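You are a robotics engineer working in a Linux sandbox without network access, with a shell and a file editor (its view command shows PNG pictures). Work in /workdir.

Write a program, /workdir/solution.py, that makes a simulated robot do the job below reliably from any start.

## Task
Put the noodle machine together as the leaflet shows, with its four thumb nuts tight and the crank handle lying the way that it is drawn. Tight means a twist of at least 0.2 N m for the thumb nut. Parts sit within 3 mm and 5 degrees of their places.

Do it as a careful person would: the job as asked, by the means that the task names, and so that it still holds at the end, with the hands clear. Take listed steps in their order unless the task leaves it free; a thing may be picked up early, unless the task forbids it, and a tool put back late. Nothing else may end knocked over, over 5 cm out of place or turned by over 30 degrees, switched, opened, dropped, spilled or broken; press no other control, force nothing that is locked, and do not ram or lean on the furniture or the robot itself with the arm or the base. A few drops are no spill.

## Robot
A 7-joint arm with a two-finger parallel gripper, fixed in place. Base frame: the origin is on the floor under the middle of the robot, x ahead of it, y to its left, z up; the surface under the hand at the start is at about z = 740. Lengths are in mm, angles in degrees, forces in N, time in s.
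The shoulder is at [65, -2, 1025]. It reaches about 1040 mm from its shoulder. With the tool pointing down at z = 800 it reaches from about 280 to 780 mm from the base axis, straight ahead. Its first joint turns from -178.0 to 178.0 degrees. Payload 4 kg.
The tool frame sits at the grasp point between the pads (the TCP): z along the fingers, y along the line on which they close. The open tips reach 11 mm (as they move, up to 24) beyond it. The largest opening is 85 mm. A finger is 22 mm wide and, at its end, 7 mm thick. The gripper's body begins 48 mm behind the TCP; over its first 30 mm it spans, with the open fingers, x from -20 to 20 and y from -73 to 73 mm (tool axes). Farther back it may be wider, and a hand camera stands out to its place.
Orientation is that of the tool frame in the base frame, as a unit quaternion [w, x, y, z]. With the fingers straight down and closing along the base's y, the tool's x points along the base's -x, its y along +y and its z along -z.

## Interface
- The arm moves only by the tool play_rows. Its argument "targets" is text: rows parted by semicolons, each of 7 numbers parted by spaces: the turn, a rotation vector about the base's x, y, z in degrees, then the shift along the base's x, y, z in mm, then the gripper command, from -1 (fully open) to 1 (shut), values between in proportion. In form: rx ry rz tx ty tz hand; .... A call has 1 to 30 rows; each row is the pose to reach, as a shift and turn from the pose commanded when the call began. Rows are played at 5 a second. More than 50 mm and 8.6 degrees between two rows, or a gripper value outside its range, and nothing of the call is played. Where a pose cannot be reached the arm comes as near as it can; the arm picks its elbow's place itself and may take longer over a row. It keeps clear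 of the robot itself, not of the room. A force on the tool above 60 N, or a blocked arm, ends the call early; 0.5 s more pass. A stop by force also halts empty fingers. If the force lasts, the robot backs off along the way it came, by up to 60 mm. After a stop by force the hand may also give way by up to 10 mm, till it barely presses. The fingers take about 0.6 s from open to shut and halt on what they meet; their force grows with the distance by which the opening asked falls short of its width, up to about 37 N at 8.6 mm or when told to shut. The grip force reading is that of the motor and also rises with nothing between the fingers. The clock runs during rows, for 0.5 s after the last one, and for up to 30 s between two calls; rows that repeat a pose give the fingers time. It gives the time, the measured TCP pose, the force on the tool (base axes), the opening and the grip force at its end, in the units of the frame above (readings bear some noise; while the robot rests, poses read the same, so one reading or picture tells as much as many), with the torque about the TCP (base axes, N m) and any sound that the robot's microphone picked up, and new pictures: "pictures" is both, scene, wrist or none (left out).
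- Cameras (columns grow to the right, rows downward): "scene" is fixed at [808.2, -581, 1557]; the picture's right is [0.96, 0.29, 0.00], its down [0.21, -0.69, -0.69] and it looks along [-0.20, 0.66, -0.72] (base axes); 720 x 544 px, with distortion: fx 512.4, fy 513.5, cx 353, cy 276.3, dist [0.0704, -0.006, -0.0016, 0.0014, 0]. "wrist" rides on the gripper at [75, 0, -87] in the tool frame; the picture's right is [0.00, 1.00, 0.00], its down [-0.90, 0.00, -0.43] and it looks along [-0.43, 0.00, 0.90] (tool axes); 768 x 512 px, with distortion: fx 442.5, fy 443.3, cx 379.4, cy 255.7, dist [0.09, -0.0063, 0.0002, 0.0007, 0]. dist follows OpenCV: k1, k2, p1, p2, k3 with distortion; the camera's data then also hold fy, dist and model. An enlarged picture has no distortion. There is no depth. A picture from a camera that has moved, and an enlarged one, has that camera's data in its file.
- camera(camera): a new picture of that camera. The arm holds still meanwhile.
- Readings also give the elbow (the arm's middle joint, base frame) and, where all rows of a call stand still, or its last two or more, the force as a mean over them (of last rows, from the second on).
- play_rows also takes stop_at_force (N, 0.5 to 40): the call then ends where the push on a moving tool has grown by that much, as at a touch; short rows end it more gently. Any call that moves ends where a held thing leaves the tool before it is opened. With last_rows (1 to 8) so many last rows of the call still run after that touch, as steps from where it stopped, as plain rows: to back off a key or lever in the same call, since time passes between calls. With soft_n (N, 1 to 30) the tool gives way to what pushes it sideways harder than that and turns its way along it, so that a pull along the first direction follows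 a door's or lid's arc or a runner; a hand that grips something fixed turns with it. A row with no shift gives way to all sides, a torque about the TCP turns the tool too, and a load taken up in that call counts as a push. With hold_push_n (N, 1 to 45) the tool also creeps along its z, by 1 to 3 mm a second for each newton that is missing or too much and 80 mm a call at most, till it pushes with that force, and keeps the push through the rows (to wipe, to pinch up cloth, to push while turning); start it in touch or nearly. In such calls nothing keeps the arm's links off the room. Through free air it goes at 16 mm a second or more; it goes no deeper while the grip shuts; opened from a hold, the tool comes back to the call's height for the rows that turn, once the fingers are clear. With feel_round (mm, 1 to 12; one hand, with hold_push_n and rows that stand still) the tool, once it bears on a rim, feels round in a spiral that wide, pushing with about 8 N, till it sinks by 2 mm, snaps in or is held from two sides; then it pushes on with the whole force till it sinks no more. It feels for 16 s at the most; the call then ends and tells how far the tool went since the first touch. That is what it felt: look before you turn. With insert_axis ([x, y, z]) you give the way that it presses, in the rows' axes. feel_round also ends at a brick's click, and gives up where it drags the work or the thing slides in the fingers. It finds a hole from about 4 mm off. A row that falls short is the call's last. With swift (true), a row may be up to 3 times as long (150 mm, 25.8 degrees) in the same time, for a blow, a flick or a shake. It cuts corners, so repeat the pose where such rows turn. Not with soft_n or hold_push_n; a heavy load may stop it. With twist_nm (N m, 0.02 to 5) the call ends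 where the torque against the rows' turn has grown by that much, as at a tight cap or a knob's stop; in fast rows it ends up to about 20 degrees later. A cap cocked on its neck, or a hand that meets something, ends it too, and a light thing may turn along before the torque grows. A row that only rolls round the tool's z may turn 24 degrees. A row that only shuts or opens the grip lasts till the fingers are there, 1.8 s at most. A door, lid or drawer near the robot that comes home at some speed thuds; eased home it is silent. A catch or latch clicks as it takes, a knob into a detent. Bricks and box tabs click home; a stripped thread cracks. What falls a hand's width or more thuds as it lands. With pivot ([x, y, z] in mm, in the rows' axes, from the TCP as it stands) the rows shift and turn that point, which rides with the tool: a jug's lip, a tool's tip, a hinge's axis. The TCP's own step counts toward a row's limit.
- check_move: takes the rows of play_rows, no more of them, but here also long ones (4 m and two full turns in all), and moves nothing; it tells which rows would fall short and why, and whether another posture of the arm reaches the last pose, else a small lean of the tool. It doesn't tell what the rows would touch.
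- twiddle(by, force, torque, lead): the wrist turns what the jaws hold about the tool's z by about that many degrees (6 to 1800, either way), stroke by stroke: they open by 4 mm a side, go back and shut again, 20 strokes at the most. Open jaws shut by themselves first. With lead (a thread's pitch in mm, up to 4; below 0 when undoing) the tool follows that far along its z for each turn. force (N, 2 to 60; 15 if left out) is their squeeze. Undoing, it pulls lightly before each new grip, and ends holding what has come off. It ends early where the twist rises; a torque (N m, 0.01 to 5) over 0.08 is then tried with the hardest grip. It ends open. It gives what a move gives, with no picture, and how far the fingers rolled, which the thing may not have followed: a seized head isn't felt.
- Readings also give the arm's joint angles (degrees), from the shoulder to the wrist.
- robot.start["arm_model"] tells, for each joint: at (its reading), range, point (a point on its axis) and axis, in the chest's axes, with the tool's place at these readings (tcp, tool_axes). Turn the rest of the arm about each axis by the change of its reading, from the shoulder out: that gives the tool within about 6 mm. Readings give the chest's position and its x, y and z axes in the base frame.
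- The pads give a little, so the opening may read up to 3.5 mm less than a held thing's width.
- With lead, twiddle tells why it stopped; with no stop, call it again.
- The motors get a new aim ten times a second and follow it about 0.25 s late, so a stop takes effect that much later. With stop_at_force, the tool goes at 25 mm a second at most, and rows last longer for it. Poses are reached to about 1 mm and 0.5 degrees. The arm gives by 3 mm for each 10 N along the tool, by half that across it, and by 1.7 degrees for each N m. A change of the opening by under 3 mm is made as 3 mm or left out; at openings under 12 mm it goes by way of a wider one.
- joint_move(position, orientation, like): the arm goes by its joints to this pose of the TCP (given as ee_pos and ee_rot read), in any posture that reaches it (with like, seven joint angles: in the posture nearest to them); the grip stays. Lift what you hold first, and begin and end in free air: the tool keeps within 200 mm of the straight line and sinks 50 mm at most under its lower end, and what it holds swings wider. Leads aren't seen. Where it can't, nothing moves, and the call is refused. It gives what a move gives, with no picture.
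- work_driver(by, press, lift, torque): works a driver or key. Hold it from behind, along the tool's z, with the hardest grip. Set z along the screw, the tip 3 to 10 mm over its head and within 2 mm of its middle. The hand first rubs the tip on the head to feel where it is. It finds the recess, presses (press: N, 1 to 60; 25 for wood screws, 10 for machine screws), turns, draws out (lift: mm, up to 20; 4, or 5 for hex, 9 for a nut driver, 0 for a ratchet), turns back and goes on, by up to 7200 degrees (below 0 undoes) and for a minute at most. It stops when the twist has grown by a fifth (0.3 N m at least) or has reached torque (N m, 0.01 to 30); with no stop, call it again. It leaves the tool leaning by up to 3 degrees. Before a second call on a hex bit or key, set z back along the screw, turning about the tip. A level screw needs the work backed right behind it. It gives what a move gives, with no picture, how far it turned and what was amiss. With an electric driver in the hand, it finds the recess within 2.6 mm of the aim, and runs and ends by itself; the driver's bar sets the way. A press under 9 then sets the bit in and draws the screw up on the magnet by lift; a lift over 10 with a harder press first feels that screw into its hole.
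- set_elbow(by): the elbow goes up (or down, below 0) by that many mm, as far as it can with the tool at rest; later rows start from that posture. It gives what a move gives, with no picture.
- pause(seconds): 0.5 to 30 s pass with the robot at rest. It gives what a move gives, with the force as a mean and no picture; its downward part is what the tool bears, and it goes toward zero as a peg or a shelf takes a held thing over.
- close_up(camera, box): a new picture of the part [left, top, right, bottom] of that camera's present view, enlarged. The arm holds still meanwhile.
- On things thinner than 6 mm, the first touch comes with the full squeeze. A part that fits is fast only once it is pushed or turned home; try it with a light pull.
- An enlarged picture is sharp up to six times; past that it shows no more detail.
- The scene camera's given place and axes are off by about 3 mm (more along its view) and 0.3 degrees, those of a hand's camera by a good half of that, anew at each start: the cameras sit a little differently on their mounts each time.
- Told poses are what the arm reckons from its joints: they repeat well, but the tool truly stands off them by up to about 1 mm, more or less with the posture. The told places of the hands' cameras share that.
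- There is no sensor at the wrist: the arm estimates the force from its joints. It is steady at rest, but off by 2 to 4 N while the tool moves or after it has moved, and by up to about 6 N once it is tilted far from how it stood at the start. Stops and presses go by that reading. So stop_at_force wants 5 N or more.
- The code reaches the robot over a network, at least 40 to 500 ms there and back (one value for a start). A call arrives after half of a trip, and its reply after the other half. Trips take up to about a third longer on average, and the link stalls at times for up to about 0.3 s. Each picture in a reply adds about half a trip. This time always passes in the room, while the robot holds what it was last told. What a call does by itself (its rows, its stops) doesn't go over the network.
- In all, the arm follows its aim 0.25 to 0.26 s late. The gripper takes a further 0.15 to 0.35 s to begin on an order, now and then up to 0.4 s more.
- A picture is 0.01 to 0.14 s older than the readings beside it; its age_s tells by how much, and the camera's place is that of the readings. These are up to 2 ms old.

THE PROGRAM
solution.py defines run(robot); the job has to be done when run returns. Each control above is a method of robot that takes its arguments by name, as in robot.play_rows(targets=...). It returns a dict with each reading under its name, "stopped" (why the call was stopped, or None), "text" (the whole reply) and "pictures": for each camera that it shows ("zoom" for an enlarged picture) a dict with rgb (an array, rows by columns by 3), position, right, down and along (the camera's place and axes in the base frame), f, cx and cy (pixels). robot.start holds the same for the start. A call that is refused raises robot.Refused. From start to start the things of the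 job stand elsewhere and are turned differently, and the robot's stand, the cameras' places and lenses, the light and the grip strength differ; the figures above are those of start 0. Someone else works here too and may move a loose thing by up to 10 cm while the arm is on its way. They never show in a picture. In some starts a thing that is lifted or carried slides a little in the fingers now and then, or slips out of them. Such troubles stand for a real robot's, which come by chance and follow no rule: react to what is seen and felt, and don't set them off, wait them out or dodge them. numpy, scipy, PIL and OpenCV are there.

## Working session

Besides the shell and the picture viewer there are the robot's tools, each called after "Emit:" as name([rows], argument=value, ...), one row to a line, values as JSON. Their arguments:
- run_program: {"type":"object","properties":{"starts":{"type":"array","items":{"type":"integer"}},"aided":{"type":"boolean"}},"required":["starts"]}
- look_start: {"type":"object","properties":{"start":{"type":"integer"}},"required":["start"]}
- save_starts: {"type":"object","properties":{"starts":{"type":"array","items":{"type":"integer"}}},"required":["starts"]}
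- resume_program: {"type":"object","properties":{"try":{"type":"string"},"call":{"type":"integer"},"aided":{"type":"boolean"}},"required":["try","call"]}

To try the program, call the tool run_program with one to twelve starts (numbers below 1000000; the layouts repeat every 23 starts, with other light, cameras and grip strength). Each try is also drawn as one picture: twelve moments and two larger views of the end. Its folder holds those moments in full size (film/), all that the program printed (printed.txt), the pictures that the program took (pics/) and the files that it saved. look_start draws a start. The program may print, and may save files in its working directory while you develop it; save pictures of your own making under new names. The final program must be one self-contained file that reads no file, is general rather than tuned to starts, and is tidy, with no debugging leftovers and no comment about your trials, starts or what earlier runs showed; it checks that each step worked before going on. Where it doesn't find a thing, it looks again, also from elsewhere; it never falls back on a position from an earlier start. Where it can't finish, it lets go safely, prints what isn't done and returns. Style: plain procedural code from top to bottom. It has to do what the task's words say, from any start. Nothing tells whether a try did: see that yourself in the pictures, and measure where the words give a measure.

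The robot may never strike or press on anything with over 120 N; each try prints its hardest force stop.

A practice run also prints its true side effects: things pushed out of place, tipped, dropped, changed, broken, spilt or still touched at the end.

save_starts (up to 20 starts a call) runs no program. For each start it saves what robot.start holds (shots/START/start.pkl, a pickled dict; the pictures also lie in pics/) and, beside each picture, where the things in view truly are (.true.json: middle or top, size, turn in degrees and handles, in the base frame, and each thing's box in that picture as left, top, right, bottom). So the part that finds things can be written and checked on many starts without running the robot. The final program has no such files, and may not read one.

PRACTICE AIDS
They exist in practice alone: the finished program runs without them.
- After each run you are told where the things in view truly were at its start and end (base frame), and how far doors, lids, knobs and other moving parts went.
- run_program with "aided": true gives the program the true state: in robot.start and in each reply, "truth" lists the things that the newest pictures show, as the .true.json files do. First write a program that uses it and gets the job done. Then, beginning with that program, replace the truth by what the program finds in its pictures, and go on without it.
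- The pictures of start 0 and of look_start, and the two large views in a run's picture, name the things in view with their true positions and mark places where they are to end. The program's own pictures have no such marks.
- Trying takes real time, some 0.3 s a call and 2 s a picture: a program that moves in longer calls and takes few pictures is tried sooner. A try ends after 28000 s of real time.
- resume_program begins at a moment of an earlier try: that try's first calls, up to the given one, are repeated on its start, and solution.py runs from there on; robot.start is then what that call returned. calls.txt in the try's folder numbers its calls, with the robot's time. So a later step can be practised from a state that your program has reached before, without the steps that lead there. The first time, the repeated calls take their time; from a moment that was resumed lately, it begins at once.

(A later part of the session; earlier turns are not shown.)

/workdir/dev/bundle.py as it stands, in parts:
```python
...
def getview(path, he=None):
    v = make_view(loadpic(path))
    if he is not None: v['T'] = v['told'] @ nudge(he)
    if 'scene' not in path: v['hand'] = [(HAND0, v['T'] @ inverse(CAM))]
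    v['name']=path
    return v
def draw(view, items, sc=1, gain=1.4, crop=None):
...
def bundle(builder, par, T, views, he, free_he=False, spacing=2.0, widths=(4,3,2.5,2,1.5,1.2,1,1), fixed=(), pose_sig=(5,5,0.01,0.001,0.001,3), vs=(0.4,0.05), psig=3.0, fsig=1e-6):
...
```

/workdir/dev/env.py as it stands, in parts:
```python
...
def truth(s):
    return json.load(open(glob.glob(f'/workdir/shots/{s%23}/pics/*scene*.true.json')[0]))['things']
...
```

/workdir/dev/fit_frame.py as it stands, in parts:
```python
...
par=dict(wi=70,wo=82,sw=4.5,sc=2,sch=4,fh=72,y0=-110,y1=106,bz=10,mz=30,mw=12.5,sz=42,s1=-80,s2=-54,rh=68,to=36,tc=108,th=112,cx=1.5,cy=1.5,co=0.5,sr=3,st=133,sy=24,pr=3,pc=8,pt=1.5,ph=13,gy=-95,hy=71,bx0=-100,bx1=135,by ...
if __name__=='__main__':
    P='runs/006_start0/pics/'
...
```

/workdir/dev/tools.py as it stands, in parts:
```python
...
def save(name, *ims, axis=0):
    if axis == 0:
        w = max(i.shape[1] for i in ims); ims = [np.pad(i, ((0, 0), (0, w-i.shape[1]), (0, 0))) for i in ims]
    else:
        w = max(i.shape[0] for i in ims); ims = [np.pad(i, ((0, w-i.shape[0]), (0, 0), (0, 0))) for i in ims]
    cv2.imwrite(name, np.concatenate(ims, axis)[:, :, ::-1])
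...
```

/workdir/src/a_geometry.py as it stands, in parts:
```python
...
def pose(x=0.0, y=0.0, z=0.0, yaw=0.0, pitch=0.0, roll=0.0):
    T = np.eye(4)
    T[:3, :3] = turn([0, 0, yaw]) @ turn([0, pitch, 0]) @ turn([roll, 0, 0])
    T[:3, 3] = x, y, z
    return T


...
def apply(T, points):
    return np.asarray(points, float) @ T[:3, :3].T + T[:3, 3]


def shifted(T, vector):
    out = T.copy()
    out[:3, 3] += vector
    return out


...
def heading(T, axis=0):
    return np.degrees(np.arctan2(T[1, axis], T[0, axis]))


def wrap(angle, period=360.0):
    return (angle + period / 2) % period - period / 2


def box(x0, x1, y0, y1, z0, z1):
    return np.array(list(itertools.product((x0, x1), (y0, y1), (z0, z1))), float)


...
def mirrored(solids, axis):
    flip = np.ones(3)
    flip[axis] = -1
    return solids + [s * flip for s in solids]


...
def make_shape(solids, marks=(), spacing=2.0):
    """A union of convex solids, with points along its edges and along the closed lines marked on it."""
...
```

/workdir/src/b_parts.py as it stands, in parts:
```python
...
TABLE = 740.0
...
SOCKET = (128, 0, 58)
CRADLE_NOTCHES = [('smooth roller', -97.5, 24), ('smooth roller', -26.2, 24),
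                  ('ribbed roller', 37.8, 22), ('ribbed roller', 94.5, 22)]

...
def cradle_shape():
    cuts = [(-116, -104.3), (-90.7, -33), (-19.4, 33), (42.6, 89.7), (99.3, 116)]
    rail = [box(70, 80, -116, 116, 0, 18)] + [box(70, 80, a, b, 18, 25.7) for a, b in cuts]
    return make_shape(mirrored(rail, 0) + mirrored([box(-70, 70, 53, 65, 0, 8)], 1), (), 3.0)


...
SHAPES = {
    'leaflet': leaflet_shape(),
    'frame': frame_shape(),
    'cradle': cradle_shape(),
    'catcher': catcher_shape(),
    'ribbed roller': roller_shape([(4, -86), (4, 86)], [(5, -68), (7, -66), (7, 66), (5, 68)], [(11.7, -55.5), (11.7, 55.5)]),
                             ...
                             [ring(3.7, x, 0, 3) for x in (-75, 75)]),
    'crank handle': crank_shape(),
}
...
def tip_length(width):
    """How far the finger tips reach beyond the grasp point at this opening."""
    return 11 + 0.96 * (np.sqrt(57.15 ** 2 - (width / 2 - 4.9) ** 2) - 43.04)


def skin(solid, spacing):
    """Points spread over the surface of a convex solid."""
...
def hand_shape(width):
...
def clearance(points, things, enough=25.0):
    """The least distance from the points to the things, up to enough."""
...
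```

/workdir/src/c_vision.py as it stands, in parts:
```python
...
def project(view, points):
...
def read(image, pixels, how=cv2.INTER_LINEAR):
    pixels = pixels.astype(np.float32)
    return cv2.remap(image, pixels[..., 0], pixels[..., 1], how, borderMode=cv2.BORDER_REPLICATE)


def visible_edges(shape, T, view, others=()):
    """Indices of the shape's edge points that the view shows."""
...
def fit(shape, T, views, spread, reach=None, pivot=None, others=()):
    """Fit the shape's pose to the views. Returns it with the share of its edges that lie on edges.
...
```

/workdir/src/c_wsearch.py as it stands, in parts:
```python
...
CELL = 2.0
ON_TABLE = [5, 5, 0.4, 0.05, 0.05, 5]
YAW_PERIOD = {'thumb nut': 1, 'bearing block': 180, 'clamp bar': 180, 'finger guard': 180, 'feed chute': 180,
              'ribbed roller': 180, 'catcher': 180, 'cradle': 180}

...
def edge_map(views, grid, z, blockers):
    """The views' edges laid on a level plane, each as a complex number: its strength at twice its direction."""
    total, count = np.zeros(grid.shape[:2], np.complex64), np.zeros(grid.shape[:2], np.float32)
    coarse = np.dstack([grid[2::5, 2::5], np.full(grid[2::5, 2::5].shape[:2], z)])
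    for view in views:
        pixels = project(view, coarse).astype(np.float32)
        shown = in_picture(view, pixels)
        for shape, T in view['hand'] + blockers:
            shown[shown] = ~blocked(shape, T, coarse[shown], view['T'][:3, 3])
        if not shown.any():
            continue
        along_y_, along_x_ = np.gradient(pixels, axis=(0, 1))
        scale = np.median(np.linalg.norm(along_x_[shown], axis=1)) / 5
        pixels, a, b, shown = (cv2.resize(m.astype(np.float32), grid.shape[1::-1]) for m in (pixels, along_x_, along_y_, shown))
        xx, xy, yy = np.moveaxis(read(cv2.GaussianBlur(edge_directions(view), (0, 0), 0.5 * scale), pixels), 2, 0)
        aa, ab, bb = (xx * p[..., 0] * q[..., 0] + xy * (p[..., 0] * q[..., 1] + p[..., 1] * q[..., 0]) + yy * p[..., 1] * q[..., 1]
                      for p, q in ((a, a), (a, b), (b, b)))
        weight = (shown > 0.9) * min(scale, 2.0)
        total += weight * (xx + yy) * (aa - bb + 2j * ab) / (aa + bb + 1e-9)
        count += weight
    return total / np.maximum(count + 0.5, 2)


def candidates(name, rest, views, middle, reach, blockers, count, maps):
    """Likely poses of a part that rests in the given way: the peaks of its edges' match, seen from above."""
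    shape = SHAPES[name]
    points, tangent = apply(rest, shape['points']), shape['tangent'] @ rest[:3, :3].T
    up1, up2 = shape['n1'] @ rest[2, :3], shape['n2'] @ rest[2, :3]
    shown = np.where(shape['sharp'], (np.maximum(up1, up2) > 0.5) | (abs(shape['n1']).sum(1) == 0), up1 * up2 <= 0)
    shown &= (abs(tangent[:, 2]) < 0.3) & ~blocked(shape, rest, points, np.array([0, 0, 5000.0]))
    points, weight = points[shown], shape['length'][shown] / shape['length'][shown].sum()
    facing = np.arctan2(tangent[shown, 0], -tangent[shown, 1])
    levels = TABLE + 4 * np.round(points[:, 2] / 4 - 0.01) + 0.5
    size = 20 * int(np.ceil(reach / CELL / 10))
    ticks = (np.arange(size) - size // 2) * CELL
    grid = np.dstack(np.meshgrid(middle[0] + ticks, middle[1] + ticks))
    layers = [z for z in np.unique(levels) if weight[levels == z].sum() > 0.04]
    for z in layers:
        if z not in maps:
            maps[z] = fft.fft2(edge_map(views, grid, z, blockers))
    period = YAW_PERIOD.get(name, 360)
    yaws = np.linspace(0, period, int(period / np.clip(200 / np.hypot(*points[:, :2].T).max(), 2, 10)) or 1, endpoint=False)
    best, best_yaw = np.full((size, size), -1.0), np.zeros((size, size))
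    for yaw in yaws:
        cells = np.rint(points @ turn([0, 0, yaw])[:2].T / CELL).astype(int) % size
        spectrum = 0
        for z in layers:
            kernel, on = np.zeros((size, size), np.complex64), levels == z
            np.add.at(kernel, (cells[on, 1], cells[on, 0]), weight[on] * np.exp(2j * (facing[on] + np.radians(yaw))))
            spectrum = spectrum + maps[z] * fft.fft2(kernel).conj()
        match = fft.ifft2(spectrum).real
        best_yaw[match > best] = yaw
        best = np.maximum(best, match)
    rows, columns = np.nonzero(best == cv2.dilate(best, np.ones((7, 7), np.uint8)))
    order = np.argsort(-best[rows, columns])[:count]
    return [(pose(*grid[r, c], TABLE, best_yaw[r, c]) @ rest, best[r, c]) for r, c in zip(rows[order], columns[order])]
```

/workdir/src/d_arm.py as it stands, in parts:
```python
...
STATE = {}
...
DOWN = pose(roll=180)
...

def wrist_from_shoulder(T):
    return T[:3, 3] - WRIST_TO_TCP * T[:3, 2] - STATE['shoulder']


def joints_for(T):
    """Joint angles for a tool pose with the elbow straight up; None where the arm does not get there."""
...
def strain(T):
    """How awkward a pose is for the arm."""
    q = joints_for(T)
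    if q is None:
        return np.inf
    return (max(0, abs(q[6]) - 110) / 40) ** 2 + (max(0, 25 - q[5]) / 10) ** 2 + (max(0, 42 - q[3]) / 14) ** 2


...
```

View /tmp/m.png

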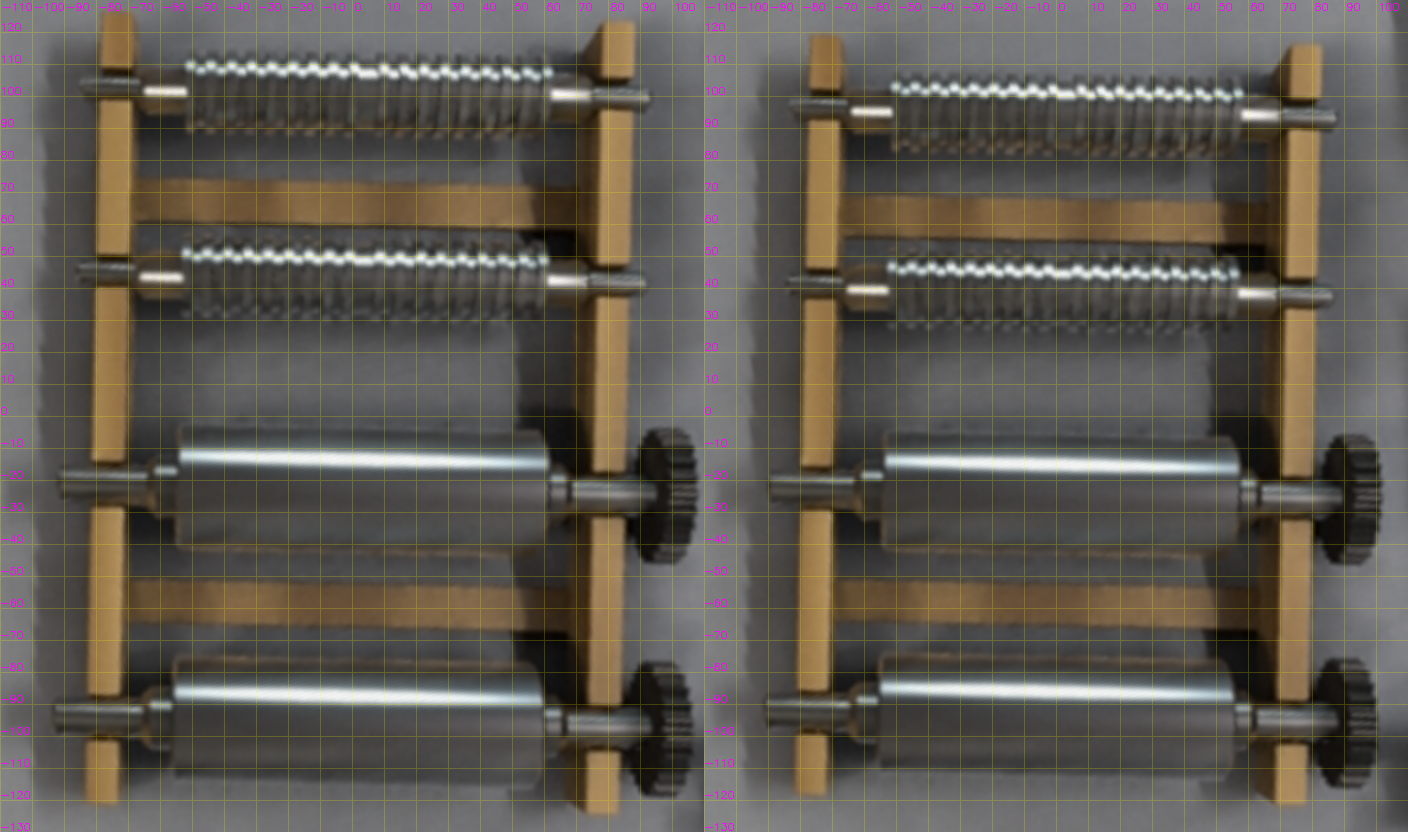

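```bash
cd /workdir && cat > /tmp/t5.py <<'E'
exec(open('/workdir/dev/bundle.py').read())
def builder(p):
    n=[(p['n1'],6.6),(p['n2'],6.6),(p['n3'],4.6),(p['n4'],4.6)]
    e=[p['y0']]+[c+s*w for c,w in n for s in (-1,1)]+[p['y1']]
    rail=[box(p['xi'],p['xo'],p['y0'],p['y1'],0,18)]+[box(p['xi'],p['xo'],a,b,18,p['h']) for a,b in zip(e[::2],e[1::2])]
    cross=[box(-p['xi'],p['xi'],c-p['cw'],c+p['cw'],0,p['ch']) for c in (p['c1'],p['c2'])]
    return mirrored(rail,0)+cross,[]
par=dict(n1=-97.5,n2=-26.2,n3=37.8,n4=94.5,y0=-122,y1=115.5,xi=70,xo=80,h=25.7,c1=-61.8,c2=64,cw=6,ch=8)
T=pose(359,375,740,-47.9)@pose(0,2.2)
sh=make_shape(*builder(par))
views=[]
for p in sorted(glob.glob('runs/006_start0/pics/*wrist.png')+glob.glob('runs/008_start0/pics/*wrist.png')):
    v=getview(p); i=visible_edges(sh,T,v)
    if len(i)>250: views.append(v)
print([v['name'][5:] for v in views])
par,T,he,sh=bundle(builder,par,T,views,np.zeros(6),free_he=True,fixed=('n1',),widths=(4,3,2.5,2,1.5,1.2,1,1,1))
save('/tmp/m.png',*[draw(v,[(sh,T)],1.5,crop=20) for v in views[:3]],axis=1)
E
python3 /tmp/t5.py
```

```text
['006_start0/pics/000_wrist.png', '006_start0/pics/011_wrist.png', '006_start0/pics/019_wrist.png', '006_start0/pics/025_wrist.png', '006_start0/pics/031_wrist.png', '006_start0/pics/037_wrist.png', '006_start0/pics/043_wrist.png', '006_start0/pics/049_wrist.png', '006_start0/pics/055_wrist.png', '006_start0/pics/061_wrist.png', '006_start0/pics/067_wrist.png', '006_start0/pics/073_wrist.png', '006_start0/pics/120_wrist.png', '008_start0/pics/000_wrist.png', '008_start0/pics/001_wrist.png', '008_start0/pics/002_wrist.png', '008_start0/pics/008_wrist.png']
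n2=-27.43, n3=36.26, n4=92.43, y0=-123.23, y1=113.98, xi=70.04, xo=79.77, h=25.71, c1=-62.70, c2=64.33, cw=6.35, ch=2.99
pose [360.61 377.09 740.  ] -48.33 he [-0.46  0.03  0.45 -0.1  -0.12 -0.12] focal % 0.0 scores [0.56 0.62 0.42 0.6  0.38 0.52 0.7  0.62 0.53 0.58 0.45 0.34 0.19 0.56 0.55 0.55 0.61] dv max [0.58 1.54 1.51 0.06 0.05 0.05]
```

View /tmp/m.png

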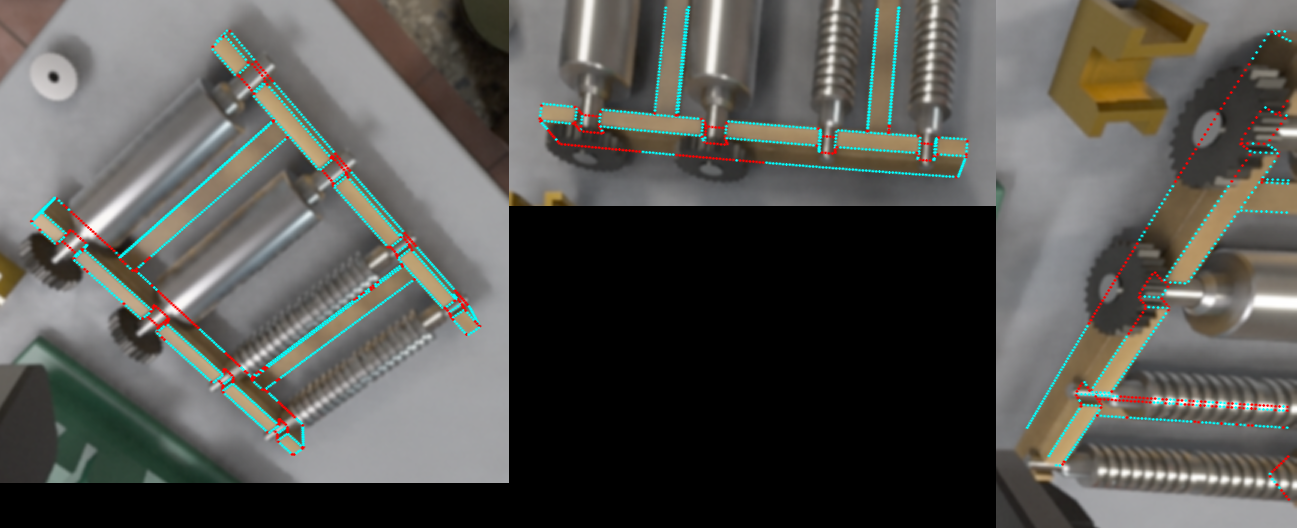

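```bash
cd /workdir && python3 - <<'E'
import re
p='src/b_parts.py'; s=open(p).read()
s=s.replace("""CRADLE_NOTCHES = [('smooth roller', -97.5, 24), ('smooth roller', -26.2, 24),
                  ('ribbed roller', 37.8, 22), ('ribbed roller', 94.5, 22)]""","""CRADLE_NOTCHES = [('smooth roller', -92.9, 24), ('smooth roller', -22.9, 24),
                  ('ribbed roller', 40.9, 22), ('ribbed roller', 97.0, 22)]""")
s=s.replace("""    cuts = [(-116, -104.3), (-90.7, -33), (-19.4, 33), (42.6, 89.7), (99.3, 116)]
    rail = [box(70, 80, -116, 116, 0, 18)] + [box(70, 80, a, b, 18, 25.7) for a, b in cuts]
    return make_shape(mirrored(rail, 0) + mirrored([box(-70, 70, 53, 65, 0, 8)], 1), (), 3.0)""","""    posts = [(-118.6, -99.5), (-86.3, -29.5), (-16.3, 36.3), (45.5, 92.4), (101.6, 118.6)]
    rail = [box(70, 79.8, -118.6, 118.6, 0, 18)] + [box(70, 79.8, a, b, 18, 25.7) for a, b in posts]
    return make_shape(mirrored(rail, 0) + [box(-70, 70, y - 6.3, y + 6.3, 0, 3.2) for y in (-58, 69)], (), 3.0)""")
open(p,'w').write(s)
p='src/c_wsearch.py'; s=open(p).read()
s=s.replace("'ribbed roller': 180, 'catcher': 180, 'cradle': 180}","'ribbed roller': 180}")
s=s.replace("""    points, weight = points[shown], shape['length'][shown] / shape['length'][shown].sum()
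    facing = np.arctan2(tangent[shown, 0], -tangent[shown, 1])
""","""    points, weight = points[shown], shape['length'][shown]
    facing = np.arctan2(tangent[shown, 0], -tangent[shown, 1])
    weight = weight / np.sqrt((np.cos(2 * (facing - facing[:, None])) > 0) @ weight)
    weight /= weight.sum()
""")
open(p,'w').write(s)
E
cat > /tmp/t2.py <<'E'
exec(open('/workdir/dev/env.py').read())
for s in (0,9,12,16):
    views=[getview(p) for p in sorted(glob.glob(f'runs/008_start{s}/pics/*_wrist.png'))[1:]]
    scene=getview(f'runs/008_start{s}/pics/000_scene.png')
    th=truth(s); F=[t for t in th if 'frame' in t['name']][0]['centre']
    maps={}
    print('start',s)
    for name,n,z in (('leaflet',1,0),('cradle',1,0),('catcher',1,0),('thumb nut',4,0)):
        t=time.time(); vs=views+[scene] if name=='leaflet' else views
        c=candidates(name,pose(z=z),vs,F,640,[],n+2,{} if name=='leaflet' else maps)
        out=[]
        for T,sc in c:
            T,f=fit(SHAPES[name],T,vs,np.multiply(ON_TABLE,[10,1,1,1,1,1]),[45,4,0,0,0,2] if name=='leaflet' else [4,4,0,0,0,0 if 'nut' in name else 6])
            out.append('%.2f/%.2f(%d,%d,%d)'%(sc,f,*T[:2,3],heading(T)))
        print(' ',name,*out,'%.1fs'%(time.time()-t))
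E
python3 /tmp/t2.py
```

```text
start 0
  leaflet 0.23/0.38(844,162,-47) 0.22/0.35(844,162,-47) 0.21/0.18(869,139,132) 4.9s
  cradle 0.42/0.49(358,373,-48) 0.36/0.42(366,380,131) 0.28/0.35(348,365,-48) 2.5s
  catcher 0.61/0.57(825,-59,-51) 0.35/0.23(899,33,131) 0.35/0.25(492,201,135) 1.6s
  thumb nut 0.49/0.53(562,18,0) 0.49/0.39(938,-289,0) 0.47/0.47(489,82,0) 0.47/0.53(440,104,0) 0.37/0.34(241,258,0) 0.36/0.25(217,557,0) 0.1s
start 9
  leaflet 0.32/0.37(831,213,-44) 0.31/0.37(831,213,-44) 0.28/0.25(776,267,-44) 4.9s
  cradle 0.37/0.39(311,392,-58) 0.30/0.33(321,398,121) 0.27/0.25(332,405,121) 2.3s
  catcher 0.57/0.47(803,-41,-14) 0.31/0.21(480,217,135) 0.29/0.19(336,413,121) 1.4s
  thumb nut 0.53/0.37(571,455,0) 0.49/0.38(900,-248,0) 0.47/0.40(389,276,0) 0.41/0.37(405,111,0) 0.37/0.28(447,81,0) 0.37/0.20(191,582,0) 0.1s
start 12
  leaflet 0.22/0.14(794,389,134) 0.22/0.14(792,390,134) 0.22/0.14(792,391,134) 4.4s
  cradle 0.39/0.46(263,572,-55) 0.34/0.40(272,578,123) 0.26/0.30(283,585,123) 2.2s
  catcher 0.56/0.50(767,142,151) 0.30/0.17(851,241,147) 0.30/0.22(925,314,134) 1.4s
  thumb nut 0.58/0.54(479,157,0) 0.53/0.49(319,337,0) 0.50/0.33(864,-80,0) 0.50/0.46(376,350,0) 0.47/0.46(380,278,0) 0.34/0.31(1063,-23,0) 0.1s
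start 16
  leaflet 0.24/0.17(818,373,136) 0.24/0.16(806,385,136) 0.24/0.17(814,377,136) 4.4s
  cradle 0.35/0.51(275,557,-53) 0.28/0.43(284,563,126) 0.23/0.34(294,571,126) 2.3s
  catcher 0.54/0.51(781,100,-39) 0.27/0.23(973,265,133) 0.26/0.22(300,581,126) 1.4s
  thumb nut 0.52/0.47(365,312,0) 0.52/0.51(320,341,0) 0.51/0.52(509,177,0) 0.50/0.47(415,289,0) 0.34/0.32(863,-74,0) 0.29/0.26(1063,-16,0) 0.1s
```

```bash
cd /workdir && cat > /tmp/t2.py <<'E'
exec(open('/workdir/dev/env.py').read())
ims=[]
for s in range(23):
    scene=getview(glob.glob(f'shots/{s}/pics/*scene.png')[0])
    th=truth(s); Ft=[t for t in th if 'frame' in t['name']][0]; F=Ft['centre']
    t=time.time(); vs=[scene]
    c=candidates('leaflet',pose(),vs,F,500,[],6,{})
    out=[];best=(0,None)
    for T,sc in c:
        T,f=fit(SHAPES['leaflet'],T,vs,[40,8,3,0.3,0.3,3],[50,4,0,0,0,2])
        out.append('%.2f/%.2f(%d,%d,%d)'%(sc,f,*(T[:2,3]-F[:2]),heading(T)))
        if f>best[0]: best=(f,T)
    print(s,*out[:4],'%.2f'%best[0],'%.1fs'%(time.time()-t))
    im=scene['rgb'].astype(np.uint8).copy()
    q=project(scene,apply(best[1],[(-210,0,0),(210,0,0),(210,148.5,257),(-210,148.5,257)]))
    cv2.polylines(im,[q.astype(np.int32)],True,(255,0,255),3); ims.append(cv2.resize(im,None,fx=.4,fy=.4,interpolation=cv2.INTER_AREA))
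ims.append(ims[0]*0)
save('/tmp/m.png',*[np.hstack(ims[i:i+6]) for i in range(0,24,6)])
E
python3 /tmp/t2.py
```

```text
0 0.16/0.33(266,-57,-46) 0.15/0.34(266,-57,-46) 0.15/0.12(-216,233,121) 0.15/0.11(-225,249,121) 0.34 2.2s
1 0.21/0.46(240,-27,-46) 0.20/0.46(240,-27,-46) 0.19/0.14(129,374,102) 0.19/0.14(129,376,102) 0.46 2.2s
2 0.23/0.26(-233,-102,134) 0.22/0.26(-210,-126,134) 0.22/0.24(-256,-79,134) 0.22/0.24(-247,-87,134) 0.26 2.2s
3 0.19/0.46(259,-64,-45) 0.18/0.45(259,-64,-45) 0.17/0.46(259,-64,-45) 0.17/0.45(259,-64,-45) 0.46 2.2s
4 0.25/0.41(230,-14,-49) 0.23/0.42(230,-11,-49) 0.22/0.43(230,-7,-49) 0.21/0.16(260,306,85) 0.43 2.2s
5 0.15/0.14(188,89,178) 0.15/0.14(195,88,178) 0.15/0.14(216,88,178) 0.15/0.15(195,88,178) 0.26 2.2s
6 0.19/0.42(308,-100,-46) 0.18/0.18(-360,9,135) 0.18/0.17(-372,21,135) 0.18/0.18(-364,14,135) 0.42 2.2s
7 0.26/0.24(-263,-80,135) 0.25/0.26(-280,-62,135) 0.25/0.25(-229,-112,135) 0.25/0.26(-218,-124,135) 0.26 2.3s
8 0.22/0.46(233,-24,-44) 0.22/0.22(-335,-29,135) 0.22/0.22(-293,-70,135) 0.22/0.22(-278,-85,135) 0.46 2.2s
9 0.24/0.44(262,-27,-45) 0.23/0.43(262,-27,-45) 0.22/0.44(262,-27,-45) 0.22/0.43(262,-27,-45) 0.44 2.3s
10 0.22/0.47(296,-70,-45) 0.21/0.47(296,-69,-45) 0.19/0.57(246,-11,134) 0.19/0.58(235,0,134) 0.58 2.3s
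11 0.21/0.12(-189,276,124) 0.20/0.39(273,-25,-43) 0.20/0.10(-421,131,-55) 0.20/0.13(272,263,90) 0.39 2.2s
12 0.23/0.44(278,-56,-45) 0.22/0.36(278,-57,134) 0.22/0.36(274,-54,134) 0.22/0.36(379,-160,134) 0.44 2.1s
13 0.24/0.27(-61,-94,136) 0.24/0.28(-76,-80,136) 0.23/0.24(3,-156,136) 0.23/0.29(-87,-69,136) 0.29 2.2s
14 0.22/0.21(-290,-105,135) 0.22/0.21(-247,-147,135) 0.22/0.21(-232,-162,135) 0.22/0.21(-236,-158,135) 0.21 2.1s
15 0.18/0.48(271,-33,-43) 0.18/0.48(272,-33,-43) 0.17/0.47(271,-33,-43) 0.17/0.48(271,-33,-43) 0.48 2.1s
16 0.17/0.41(286,-64,-46) 0.17/0.40(286,-65,-46) 0.16/0.21(184,38,136) 0.16/0.21(192,29,136) 0.41 2.0s
17 0.21/0.16(-251,331,122) 0.21/0.16(-251,331,122) 0.21/0.16(-221,284,122) 0.21/0.16(-267,355,122) 0.16 2.1s
18 0.24/0.27(-238,-98,134) 0.23/0.26(-252,-85,134) 0.23/0.26(-226,-111,134) 0.23/0.26(-218,-119,135) 0.27 2.1s
19 0.36/0.67(-120,-231,135) 0.35/0.67(-102,-249,134) 0.35/0.66(-144,-208,135) 0.35/0.62(-144,-207,134) 0.67 2.1s
20 0.31/0.40(176,349,134) 0.30/0.36(204,316,134) 0.23/0.40(323,-107,-43) 0.22/0.27(304,205,133) 0.40 2.1s
21 0.20/0.31(314,-117,135) 0.20/0.30(316,-118,135) 0.18/0.34(267,-72,-45) 0.17/0.34(267,-73,-44) 0.35 2.1s
22 0.18/0.39(152,-247,-86) 0.17/0.39(152,-247,-86) 0.17/0.38(151,-248,-86) 0.16/0.38(153,-247,-86) 0.39 2.1s
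```

View /tmp/m.png

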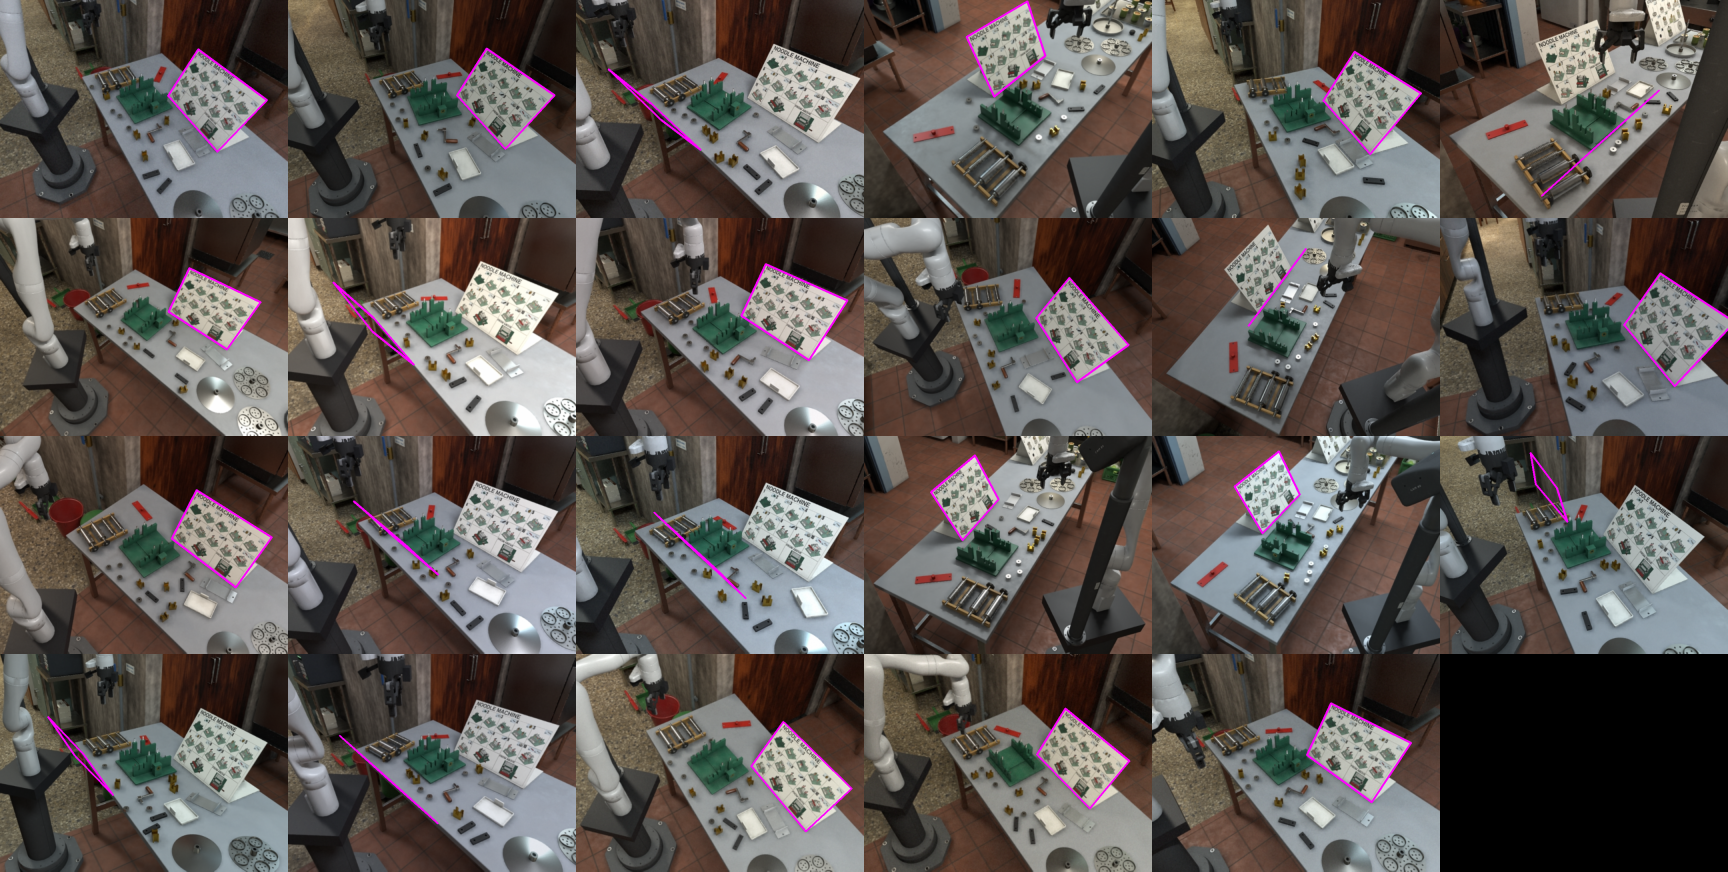

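```bash
cd /workdir && python3 - <<'E'
p='src/c_wsearch.py'; s=open(p).read()
s=s.replace("def candidates(name, rest, views, middle, reach, blockers, count, maps):","def candidates(name, rest, search, count):")
s=s.replace("""    size = 20 * int(np.ceil(reach / CELL / 10))
    ticks = (np.arange(size) - size // 2) * CELL
    grid = np.dstack(np.meshgrid(middle[0] + ticks, middle[1] + ticks))
""","""    grid, maps, size = search['grid'], search['maps'], len(search['grid'])
""")
s=s.replace("edge_map(views, grid, z, blockers))","edge_map(search['views'], grid, z, search['blockers']))")
s=s.replace("""    best, best_yaw =""","""    if name == 'leaflet':
        yaws = yaws[abs(wrap(yaws + 90 - np.degrees(np.arctan2(*grid[size // 2, size // 2, ::-1])))) < 65]
    best, best_yaw =""")
s=s.replace("""    return [(pose(*grid[r, c], TABLE, best_yaw[r, c]) @ rest, best[r, c]) for r, c in zip(rows[order], columns[order])]
""","""    return [pose(*grid[r, c], TABLE, best_yaw[r, c]) @ rest for r, c in zip(rows[order], columns[order])]
""")
s=s.replace("""def candidates(""","""def search_area(views, middle, reach, blockers=()):
    ticks = CELL * np.arange(-10 * np.ceil(reach / CELL / 10), 10 * np.ceil(reach / CELL / 10))
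    return {'views': views, 'grid': np.dstack(np.meshgrid(middle[0] + ticks, middle[1] + ticks)), 'blockers': list(blockers), 'maps': {}}


def candidates(""")
s=s.replace("along_y_, along_x_ =","by_row, by_column =").replace("along_x_","by_column").replace("along_y_","by_row")
s=s.replace("ON_TABLE = [5, 5, 0.4, 0.05, 0.05, 5]","ON_TABLE = [5, 5, 0.6, 0.1, 0.1, 5]")
open(p,'w').write(s)
E
cat > src/e_plan.py <<'E'


# ---------------------------------------------------------------- choosing grasps and ways

THINGS = []
UPRIGHT = np.eye(4)
HALF_TURNS = [pose(), pose(yaw=180)]
ROLLS = [pose(roll=a) for a in (0, 15, -15, 30, -30, 45, -45)]
SYMMETRIES = {'catcher': [pose()], 'crank handle': [pose()], 'smooth roller': ROLLS[:5],
              'ribbed roller': [r @ h for r in ROLLS for h in HALF_TURNS],
              'thumb nut': [pose(yaw=a) for a in range(0, 360, 30)]}

# Where to take each part: x, y, the direction in which the jaws close, the width, heights for the finger tips, a cost.
HOLDS = {
    'catcher': [(0, -40.7, 90, 4.4, (17, 21), 0)] + [(x, y, 0, 2.5, (4,), 4) for x in (-65.65, 65.65) for y in (-20, 0, 20)]
    + [(x, 41.65, 90, 2.5, (4,), 3) for x in (-35, 0, 35)] + [(x, -41.65, 90, 2.5, (4,), 4) for x in (-45, 45)],
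    'ribbed roller': [(0, 0, 90, 23.4, (-8, -5), 0)],
    'smooth roller': [(4, 0, 90, 38, (-12, -8), 0)],
    'bearing block': [(0, 0, 0, 21.6, (16, 22, 27, 30), 0), (0, 0, 90, 34, (16,), 1)],
    'clamp bar': [(0, 0, 0, 19.8, (1.5, 3.5), 0), (0, 0, 90, 71.8, (1.5, 3), 0.3)],
    'thumb nut': [(0, 0, a, 25.6, (4,), 0) for a in range(0, 180, 30)],
    'finger guard': [(0, 0, a, 15.2, (6,), 0.2 * (a != 90)) for a in range(0, 180, 15)],
    'feed chute': [(x, y, 0, 3, (5,), abs(y) / 15) for x in (-55.5, 55.5) for y in (-15, 0, 15)]
    + [(x, 0, 90, 64, (1.5,), 1) for x in (-55.5, 55.5)],
    'crank handle': [(11.5, y, 0, 7, (2,), abs(y + 36) / 10) for y in (-36, -28, -42)] + [(42, -65.5, 90, 18, (2,), 3)],
}


def add_thing(name, T):
    THINGS.append({'name': name, 'shape': SHAPES[name], 'T': T, 'placed': False})
    return THINGS[-1]


def obstacles(*left_out):
    return [(t['shape'], t['T']) for t in THINGS if t['T'] is not None and not any(t is other for other in left_out)]


def skin_of(shape):
    if 'skin' not in shape:
        shape['skin'] = np.vstack([skin(solid, 5) for solid in shape['solids']])
    return shape['skin']


def grasps_of(name):
    """The tool's poses in the part's axes, leaning about the line on which the jaws close."""
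    grasps = []
    for x, y, closing, width, floors, cost in HOLDS[name]:
        for flip, lean, (rank, floor) in itertools.product((0, 180), (0, 8, 16, 24, 32, 40, 47), enumerate(floors)):
            sine = np.sin(np.radians(lean))
            G = pose(x, y, floor, closing - 90 + flip) @ pose(8 * sine, 0, 11 * sine, pitch=-lean) @ DOWN @ pose(z=-tip_length(width))
            grasps.append({'G': G, 'width': width, 'lean': lean, 'fetch only': cost >= 3, 'cost': cost + 0.4 * rank + (lean / 30) ** 2})
    return grasps


def room(T, width, things, way=(0, 0, 1)):
    """The hand's least distance from the things as it comes along the way to this pose."""
    points, least = apply(T, hand_shape(width)['skin']), 5.0
    for distance in (0, 8, 20, 40, 70):
        least = clearance(points + distance * np.array(way), things, least)
        if least < 0.7:
            return 0.0
    return least


def crowding(gap):
    return (max(0.0, 4 - gap) / 1.6) ** 2 if gap > 0 else np.inf


def look_pose(T):
    return T @ pose(z=-70)


def rate_pick(thing, grasp):
    """The cost of taking the thing with this grasp, and how far to open for it."""
    T, width, others = thing['T'] @ grasp['G'], grasp['width'], obstacles(thing)
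    if apply(T, hand_shape(width)['skin'])[:, 2].min() < TABLE + 0.7 or joints_for(look_pose(T)) is None:
        return np.inf, None
    best = 0.0, None
    for margin in (10, 7, 5, 3.5):
        opening = float(np.clip(width + 2 * margin, 14, 85))
        if min(margin, 5) > best[0]:
            best = max(best, (min(margin, room(T, opening, others + [(thing['shape'], thing['T'])])), opening), key=lambda b: b[0])
    if best[0] and clearance(apply(look_pose(T), hand_shape(85)['skin']), others) < 8:
        return np.inf, None
    return crowding(best[0]), best[1]


def release_width(width):
    return float(np.clip(width + 5, 14, 85))


def rate_place(thing, T, width, drops):
    """The cost of letting go with the tool at T, and how far above it the hand has to stay."""
    best = np.inf, None
    for drop in drops:
        if drop / 3 < best[0]:
            cost = drop / 3 + crowding(room(shifted(T, [0, 0, drop]), release_width(width), obstacles(thing)))
            best = min(best, (cost, drop), key=lambda b: b[0])
    return best


def plan_move(thing, goals, drops=(0,), staging=False, limit=16.0):
    """The cheapest grasp with which the thing can be taken and brought to one of the goals (pose, cost)."""
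    options = []
    for grasp in grasps_of(thing['name']):
        if not staging and (grasp['fetch only'] or thing['name'] == 'thumb nut' and grasp['lean']):
            continue
        cost = grasp['cost'] + strain(thing['T'] @ grasp['G'])
        if cost < limit:
            for goal, extra in goals:
                T = goal @ grasp['G']
                options.append((cost + extra + max(strain(T), strain(shifted(T, [0, 0, 60]))), len(options), grasp, goal))
    best = None
    for cost, _, grasp, goal in sorted(options, key=lambda option: option[:2]):
        if cost >= limit:
            break
        if 'opening' not in grasp:
            grasp['crowding'], grasp['opening'] = rate_pick(thing, grasp)
        if cost + grasp['crowding'] < limit:
            more, drop = rate_place(thing, goal @ grasp['G'], grasp['width'], drops)
            if cost + grasp['crowding'] + more < limit:
                limit = cost + grasp['crowding'] + more
                best = dict(grasp, goal=goal, drop=drop, total=limit)
    return best


def goals_for(name, T):
    return [(T @ S, (abs(S[2, 1]) * 1.5) ** 2) for S in SYMMETRIES.get(name, HALF_TURNS)]
E
cat > /tmp/t6.py <<'E'
exec(open('/workdir/dev/env.py').read())
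STATE['shoulder']=np.array([60,0,1025.])
STEPS=[('catcher',(0,-79.5,14)),('ribbed roller',(0,-57,48)),('ribbed roller',(0,-83,48)),('bearing block',(-75,0,32)),('bearing block',(75,0,32)),('smooth roller',(0.4,0,58)),
 ('bearing block',(-75,0,71)),('bearing block',(75,0,71)),('smooth roller',(0.4,0,97)),('clamp bar',(-75,0,111)),('clamp bar',(75,0,111)),('finger guard',(0,-100,74)),('feed chute',(0,72,70)),('crank handle',(128,0,49))]
def world(s):
    THINGS.clear(); th=truth(s)
    scene=getview(glob.glob(f'shots/{s}/pics/*scene.png')[0]); F=[t for t in th if 'frame' in t['name']][0]['centre']
    c=[fit(SHAPES['leaflet'],T,[scene],[40,8,3,0.3,0.3,3],[50,4,0,0,0,2]) for T in candidates('leaflet',pose(),search_area([scene],F,500),10)]
    T,f=max(c,key=lambda c:c[1]); add_thing('leaflet',T)
    for t in th:
        n={'noodle machine frame':'frame','noodle catcher':'catcher'}.get(t['name'],t['name'])
        if n not in SHAPES: continue
        if 'roller' in n: continue
        m=SHAPES[n]['middle']; add_thing(n,pose(*t['centre'][:2],740,t['yaw'])@pose(-m[0],-m[1]))
    sm=[np.array(t['centre']) for t in th if 'smooth' in t['name']]; rb=[np.array(t['centre']) for t in th if 'ribbed' in t['name']]
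    d=np.mean(rb,0)-np.mean(sm,0); C=pose(*np.mean(rb,0)[:2],740,np.degrees(np.arctan2(d[1],d[0]))-90)@pose(0,-69)
    add_thing('cradle',C)
    for n,y,z in CRADLE_NOTCHES: add_thing(n,C@pose(0,y,z))
    return f
if __name__=='__main__':
  W={}
  for s in range(23):
    f=world(s); W[s]=[(t['name'],t['T']) for t in THINGS]; Fr=[t for t in THINGS if t['name']=='frame'][0]['T']; out=[]; t0=time.time()
    for name,p in STEPS:
        ps=[(plan_move(t,goals_for(name,Fr@pose(*p)),(0,3,6,10,15)),t) for t in THINGS if t['name']==name and not t['placed']]
        if not ps: out.append('?'); continue
        pl,t=min(ps,key=lambda x:x[0]['total'] if x[0] else 99)
        out.append('%s:%.0f/L%d/d%d'%(name.split()[-1][:3],pl['total'],pl['lean'],pl['drop']) if pl else name.split()[-1].upper())
        t['T']=Fr@pose(*p); t['placed']=True
    print(s,'%.2f'%f,' '.join(out).replace('/L0','').replace('/d0',''),'%.0fs'%(time.time()-t0))
  pickle.dump(W,open('/tmp/worlds.pkl','wb'))
E
python3 /tmp/t6.py
```

```text
Still running in the background as job /tmp/bash_jobs.1000/67d418bf185e (pid 2470).
```

```bash
cd /workdir; cat /tmp/bash_jobs.1000/67d418bf185e/stdout /tmp/bash_jobs.1000/67d418bf185e/stderr; cat /tmp/bash_jobs.1000/67d418bf185e/rc; ps aux | grep t6.py | head -3; ls src
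```

```text
0 0.34 cat:0/L16 rol:0 rol:6/d15 blo:1 blo:6/d15 rol:0 blo:0 blo:0 rol:0 bar:0/L8 bar:1/L16 gua:0/L16 chu:3/L24 han:0/L16 35s
1 0.46 cat:0/L16 rol:0 rol:6/d15 blo:1 blo:6/d15 rol:0 blo:0/L8 blo:4/L32 rol:0 bar:0/L8 bar:0/L8 gua:1/L24 chu:5/L32 han:0/L16 25s
2 0.20 cat:0 rol:0 rol:6/d15 blo:1 blo:6/d15 rol:0 blo:0 blo:0 rol:0 bar:0/L8 bar:0/L8 gua:0/L16 chu:3/L16 han:0/L16 36s
3 0.46 cat:0 rol:0 rol:6/L8/d15 blo:1 blo:6/d15 rol:0 blo:0 blo:0 rol:0 bar:0/L8 bar:1 gua:1/L24 chu:2/L8 HANDLE 32s
4 0.43 cat:0 rol:0 rol:6/d15 blo:1 blo:6/d15 rol:0 blo:0 blo:0 rol:0 bar:0/L8 bar:4/L32/d6 gua:1/L32 chu:3/L16 han:0/L16 28s
5 0.44 cat:0 rol:0 rol:6/d15 blo:1 blo:6/d15 rol:0 blo:0 blo:0/L8 rol:0 bar:0/L8 bar:0/L8 gua:0/L16 chu:2/L16 han:0/L16 34s
6 0.42 cat:0 rol:0 rol:6/d15 blo:1 blo:6/d15 rol:0 blo:0 blo:0/L8 rol:0 bar:0/L8 bar:0/L8 gua:0/L16 chu:6/L32 han:0/L16 29s
7 0.16 cat:0 rol:0 rol:6/d15 blo:1 blo:6/d15 rol:0 blo:0 blo:0 rol:0 bar:0/L8 bar:0/L8 gua:0 chu:3/L24 han:0/L16 34s
8 0.46 cat:0/L8 rol:0 rol:6/d15 blo:1 blo:6/d15 rol:0 blo:0 blo:0 rol:0 bar:0/L8 bar:0/L8 gua:0/L16 chu:3/L24 han:0/L16 35s
9 0.44 cat:0/L8 rol:0 rol:6/d15 blo:1 blo:6/d15 rol:0 blo:0 blo:0 rol:0 bar:0/L8 bar:4/L32/d6 gua:0/L8 chu:2/L8 han:0/L16 35s
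10 0.47 cat:0/L16 rol:0 rol:6/d15 blo:1 blo:6/d15 rol:0 blo:0 blo:0/L8 rol:0 bar:0/L8 bar:0/L8 gua:1/L16 chu:2/L16 han:0/L16 27s
11 0.39 cat:1/L24 rol:0 rol:6/d15 blo:1 blo:6/d15 rol:0 blo:0 BLOCK rol:0 bar:0/L8 bar:1/L16 gua:0/L16 chu:13/L32/d15 han:0/L16 29s
12 0.44 cat:0/L16 rol:0 rol:6/d15 blo:1 blo:6/d15 rol:0 blo:0/L8 blo:0 rol:0 bar:0/L8 bar:0/L8 gua:1/L32 chu:3/L32 han:0/L16 24s
13 0.48 cat:0/L16 rol:0 rol:6/L8/d15 blo:1 blo:6/d15 rol:0 blo:0 BLOCK rol:0 bar:0/L8 bar:0/L8 gua:1/L24 chu:3/L24 han:0/L16 21s
14 0.47 CATCHER rol:0 rol:6/d15 blo:1 blo:6/d15 rol:0 blo:0/L8 blo:0/L8 rol:0 bar:0/L8 bar:0/L8 gua:0/L16 chu:2/L16 han:0/L16 29s
15 0.48 cat:0 rol:0 rol:6/L8/d15 blo:1 blo:6/d15 rol:0 blo:0 blo:0 rol:0 bar:0/L8 bar:0/L8 gua:0/L16 chu:4/L24 han:4/d6 30s
16 0.43 CATCHER rol:0 ROLLER blo:1 blo:6/d15 rol:0 blo:0 blo:0 rol:0 bar:0/L8 bar:2/L16/d3 gua:2/L40 chu:3/L16 han:3/L8/d6 24s
17 0.43 cat:0/L8 rol:0 rol:6/d15 blo:1 blo:6/d15 rol:0 blo:0 blo:0/L16 rol:0 bar:0/L8 bar:2/L24 gua:0/L16 chu:3/L24 han:0/L16 29s
18 0.09 CATCHER rol:0 rol:9/L32/d15 blo:1 blo:6/L8/d15 ROLLER blo:0/L8 blo:1/L16 ROLLER bar:0/L8 bar:0/L8 gua:0 CHUTE han:1/L16 29s
19 0.20 cat:0/L8 rol:0 rol:6/L8/d15 blo:1 blo:6/d15 rol:0 blo:0 blo:1/L8 rol:0 bar:0/L8 bar:0/L8 gua:0/L16 chu:2/L8 han:1/L8/d3 30s
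20 0.40 cat:0 rol:0 rol:7/L8/d15 blo:1 blo:6/d15 rol:0 blo:0 blo:0 rol:0 bar:0/L8 bar:0/L8 gua:1/L16 chu:2/L8 han:0/L16 32s
21 0.35 cat:1/L24 rol:0 rol:5/L16/d10 blo:1 blo:6/L8/d15 rol:0 blo:0 blo:0/L16 rol:0 bar:0/L8 bar:1/L16 gua:0/L8 CHUTE HANDLE 27s
22 0.39 cat:0 rol:0 rol:6/d15 blo:1 blo:6/d15 rol:0 blo:0/L8 BLOCK rol:0 bar:0/L8 bar:0/L8 gua:1/L24 chu:6/L32 han:2/L8/d3 22s
0
agent     2501  0.0  0.0   4320  2668 ?        S    13:18   0:00 grep t6.py
a_geometry.py
b_parts.py
c_vision.py
c_wsearch.py
d_arm.py
e_plan.py
```

```bash
cd /workdir && python3 - <<'E'
p='src/c_wsearch.py'; s=open(p).read()
s=s.replace("""    rows, columns = np.nonzero(best == cv2.dilate(best, np.ones((7, 7), np.uint8)))
""","""    apart = 41 if name == 'leaflet' else 7
    rows, columns = np.nonzero(best == cv2.dilate(best, np.ones((apart, apart), np.uint8)))
""")
open(p,'w').write(s)
E
cat > /tmp/t2.py <<'E'
exec(open('/workdir/dev/env.py').read())
for s in range(23):
    scene=getview(glob.glob(f'shots/{s}/pics/*scene.png')[0])
    th=truth(s); Ft=[t for t in th if 'frame' in t['name']][0]; F=Ft['centre']
    vs=[scene]
    c=[fit(SHAPES['leaflet'],T,vs,[40,8,3,0.3,0.3,3],[50,6,0,0,0,2]) for T in candidates('leaflet',pose(),search_area(vs,F,460),12)]
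    k=int(np.argmax([x[1] for x in c])); T,f=c[k]
    print(s,'rank',k,'%.2f'%f,np.round(T[:2,3]-F[:2]),round(heading(T)),'next %.2f'%max(x[1] for x in c if np.linalg.norm(x[0][:3,3]-T[:3,3])>20),end=' | ')
E
python3 /tmp/t2.py
```

```text
0 rank 0 0.35 [265. -66.] -47 next 0.15 | 1 rank 0 0.46 [241. -27.] -46 next 0.22 | 2 rank 9 0.46 [297. -53.] -46 next 0.19 | 3 rank 0 0.46 [259. -64.] -45 next 0.16 | 4 rank 0 0.41 [230. -15.] -50 next 0.13 | 5 rank 0 0.42 [291. -36.] -46 next 0.15 | 6 rank 0 0.39 [311. -99.] -46 next 0.18 | 7 rank 10 0.42 [233.   5.] -44 next 0.40 | 8 rank 0 0.46 [233. -24.] -44 next 0.19 | 9 rank 0 0.44 [262. -27.] -45 next 0.38 | 10 rank 0 0.47 [297. -70.] -45 next 0.19 | 11 rank 0 0.39 [273. -25.] -44 next 0.15 | 12 rank 0 0.41 [280. -52.] -45 next 0.17 | 13 rank 8 0.46 [287. -26.] -40 next 0.45 | 14 rank 1 0.47 [267. -67.] -45 next 0.28 | 15 rank 0 0.48 [272. -34.] -43 next 0.16 | 16 rank 0 0.43 [285. -65.] -46 next 0.22 | 17 rank 0 0.43 [232. -20.] -45 next 0.19 | 18 rank 8 0.45 [266.  -9.] -44 next 0.22 | 19 rank 8 0.43 [256. -16.] -44 next 0.32 | 20 rank 0 0.40 [ 323. -107.] -44 next 0.22 | 21 rank 7 0.43 [-440. -325.] -90 next 0.35 | 22 rank 0 0.38 [ 151. -249.] -87 next 0.18 | 
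```

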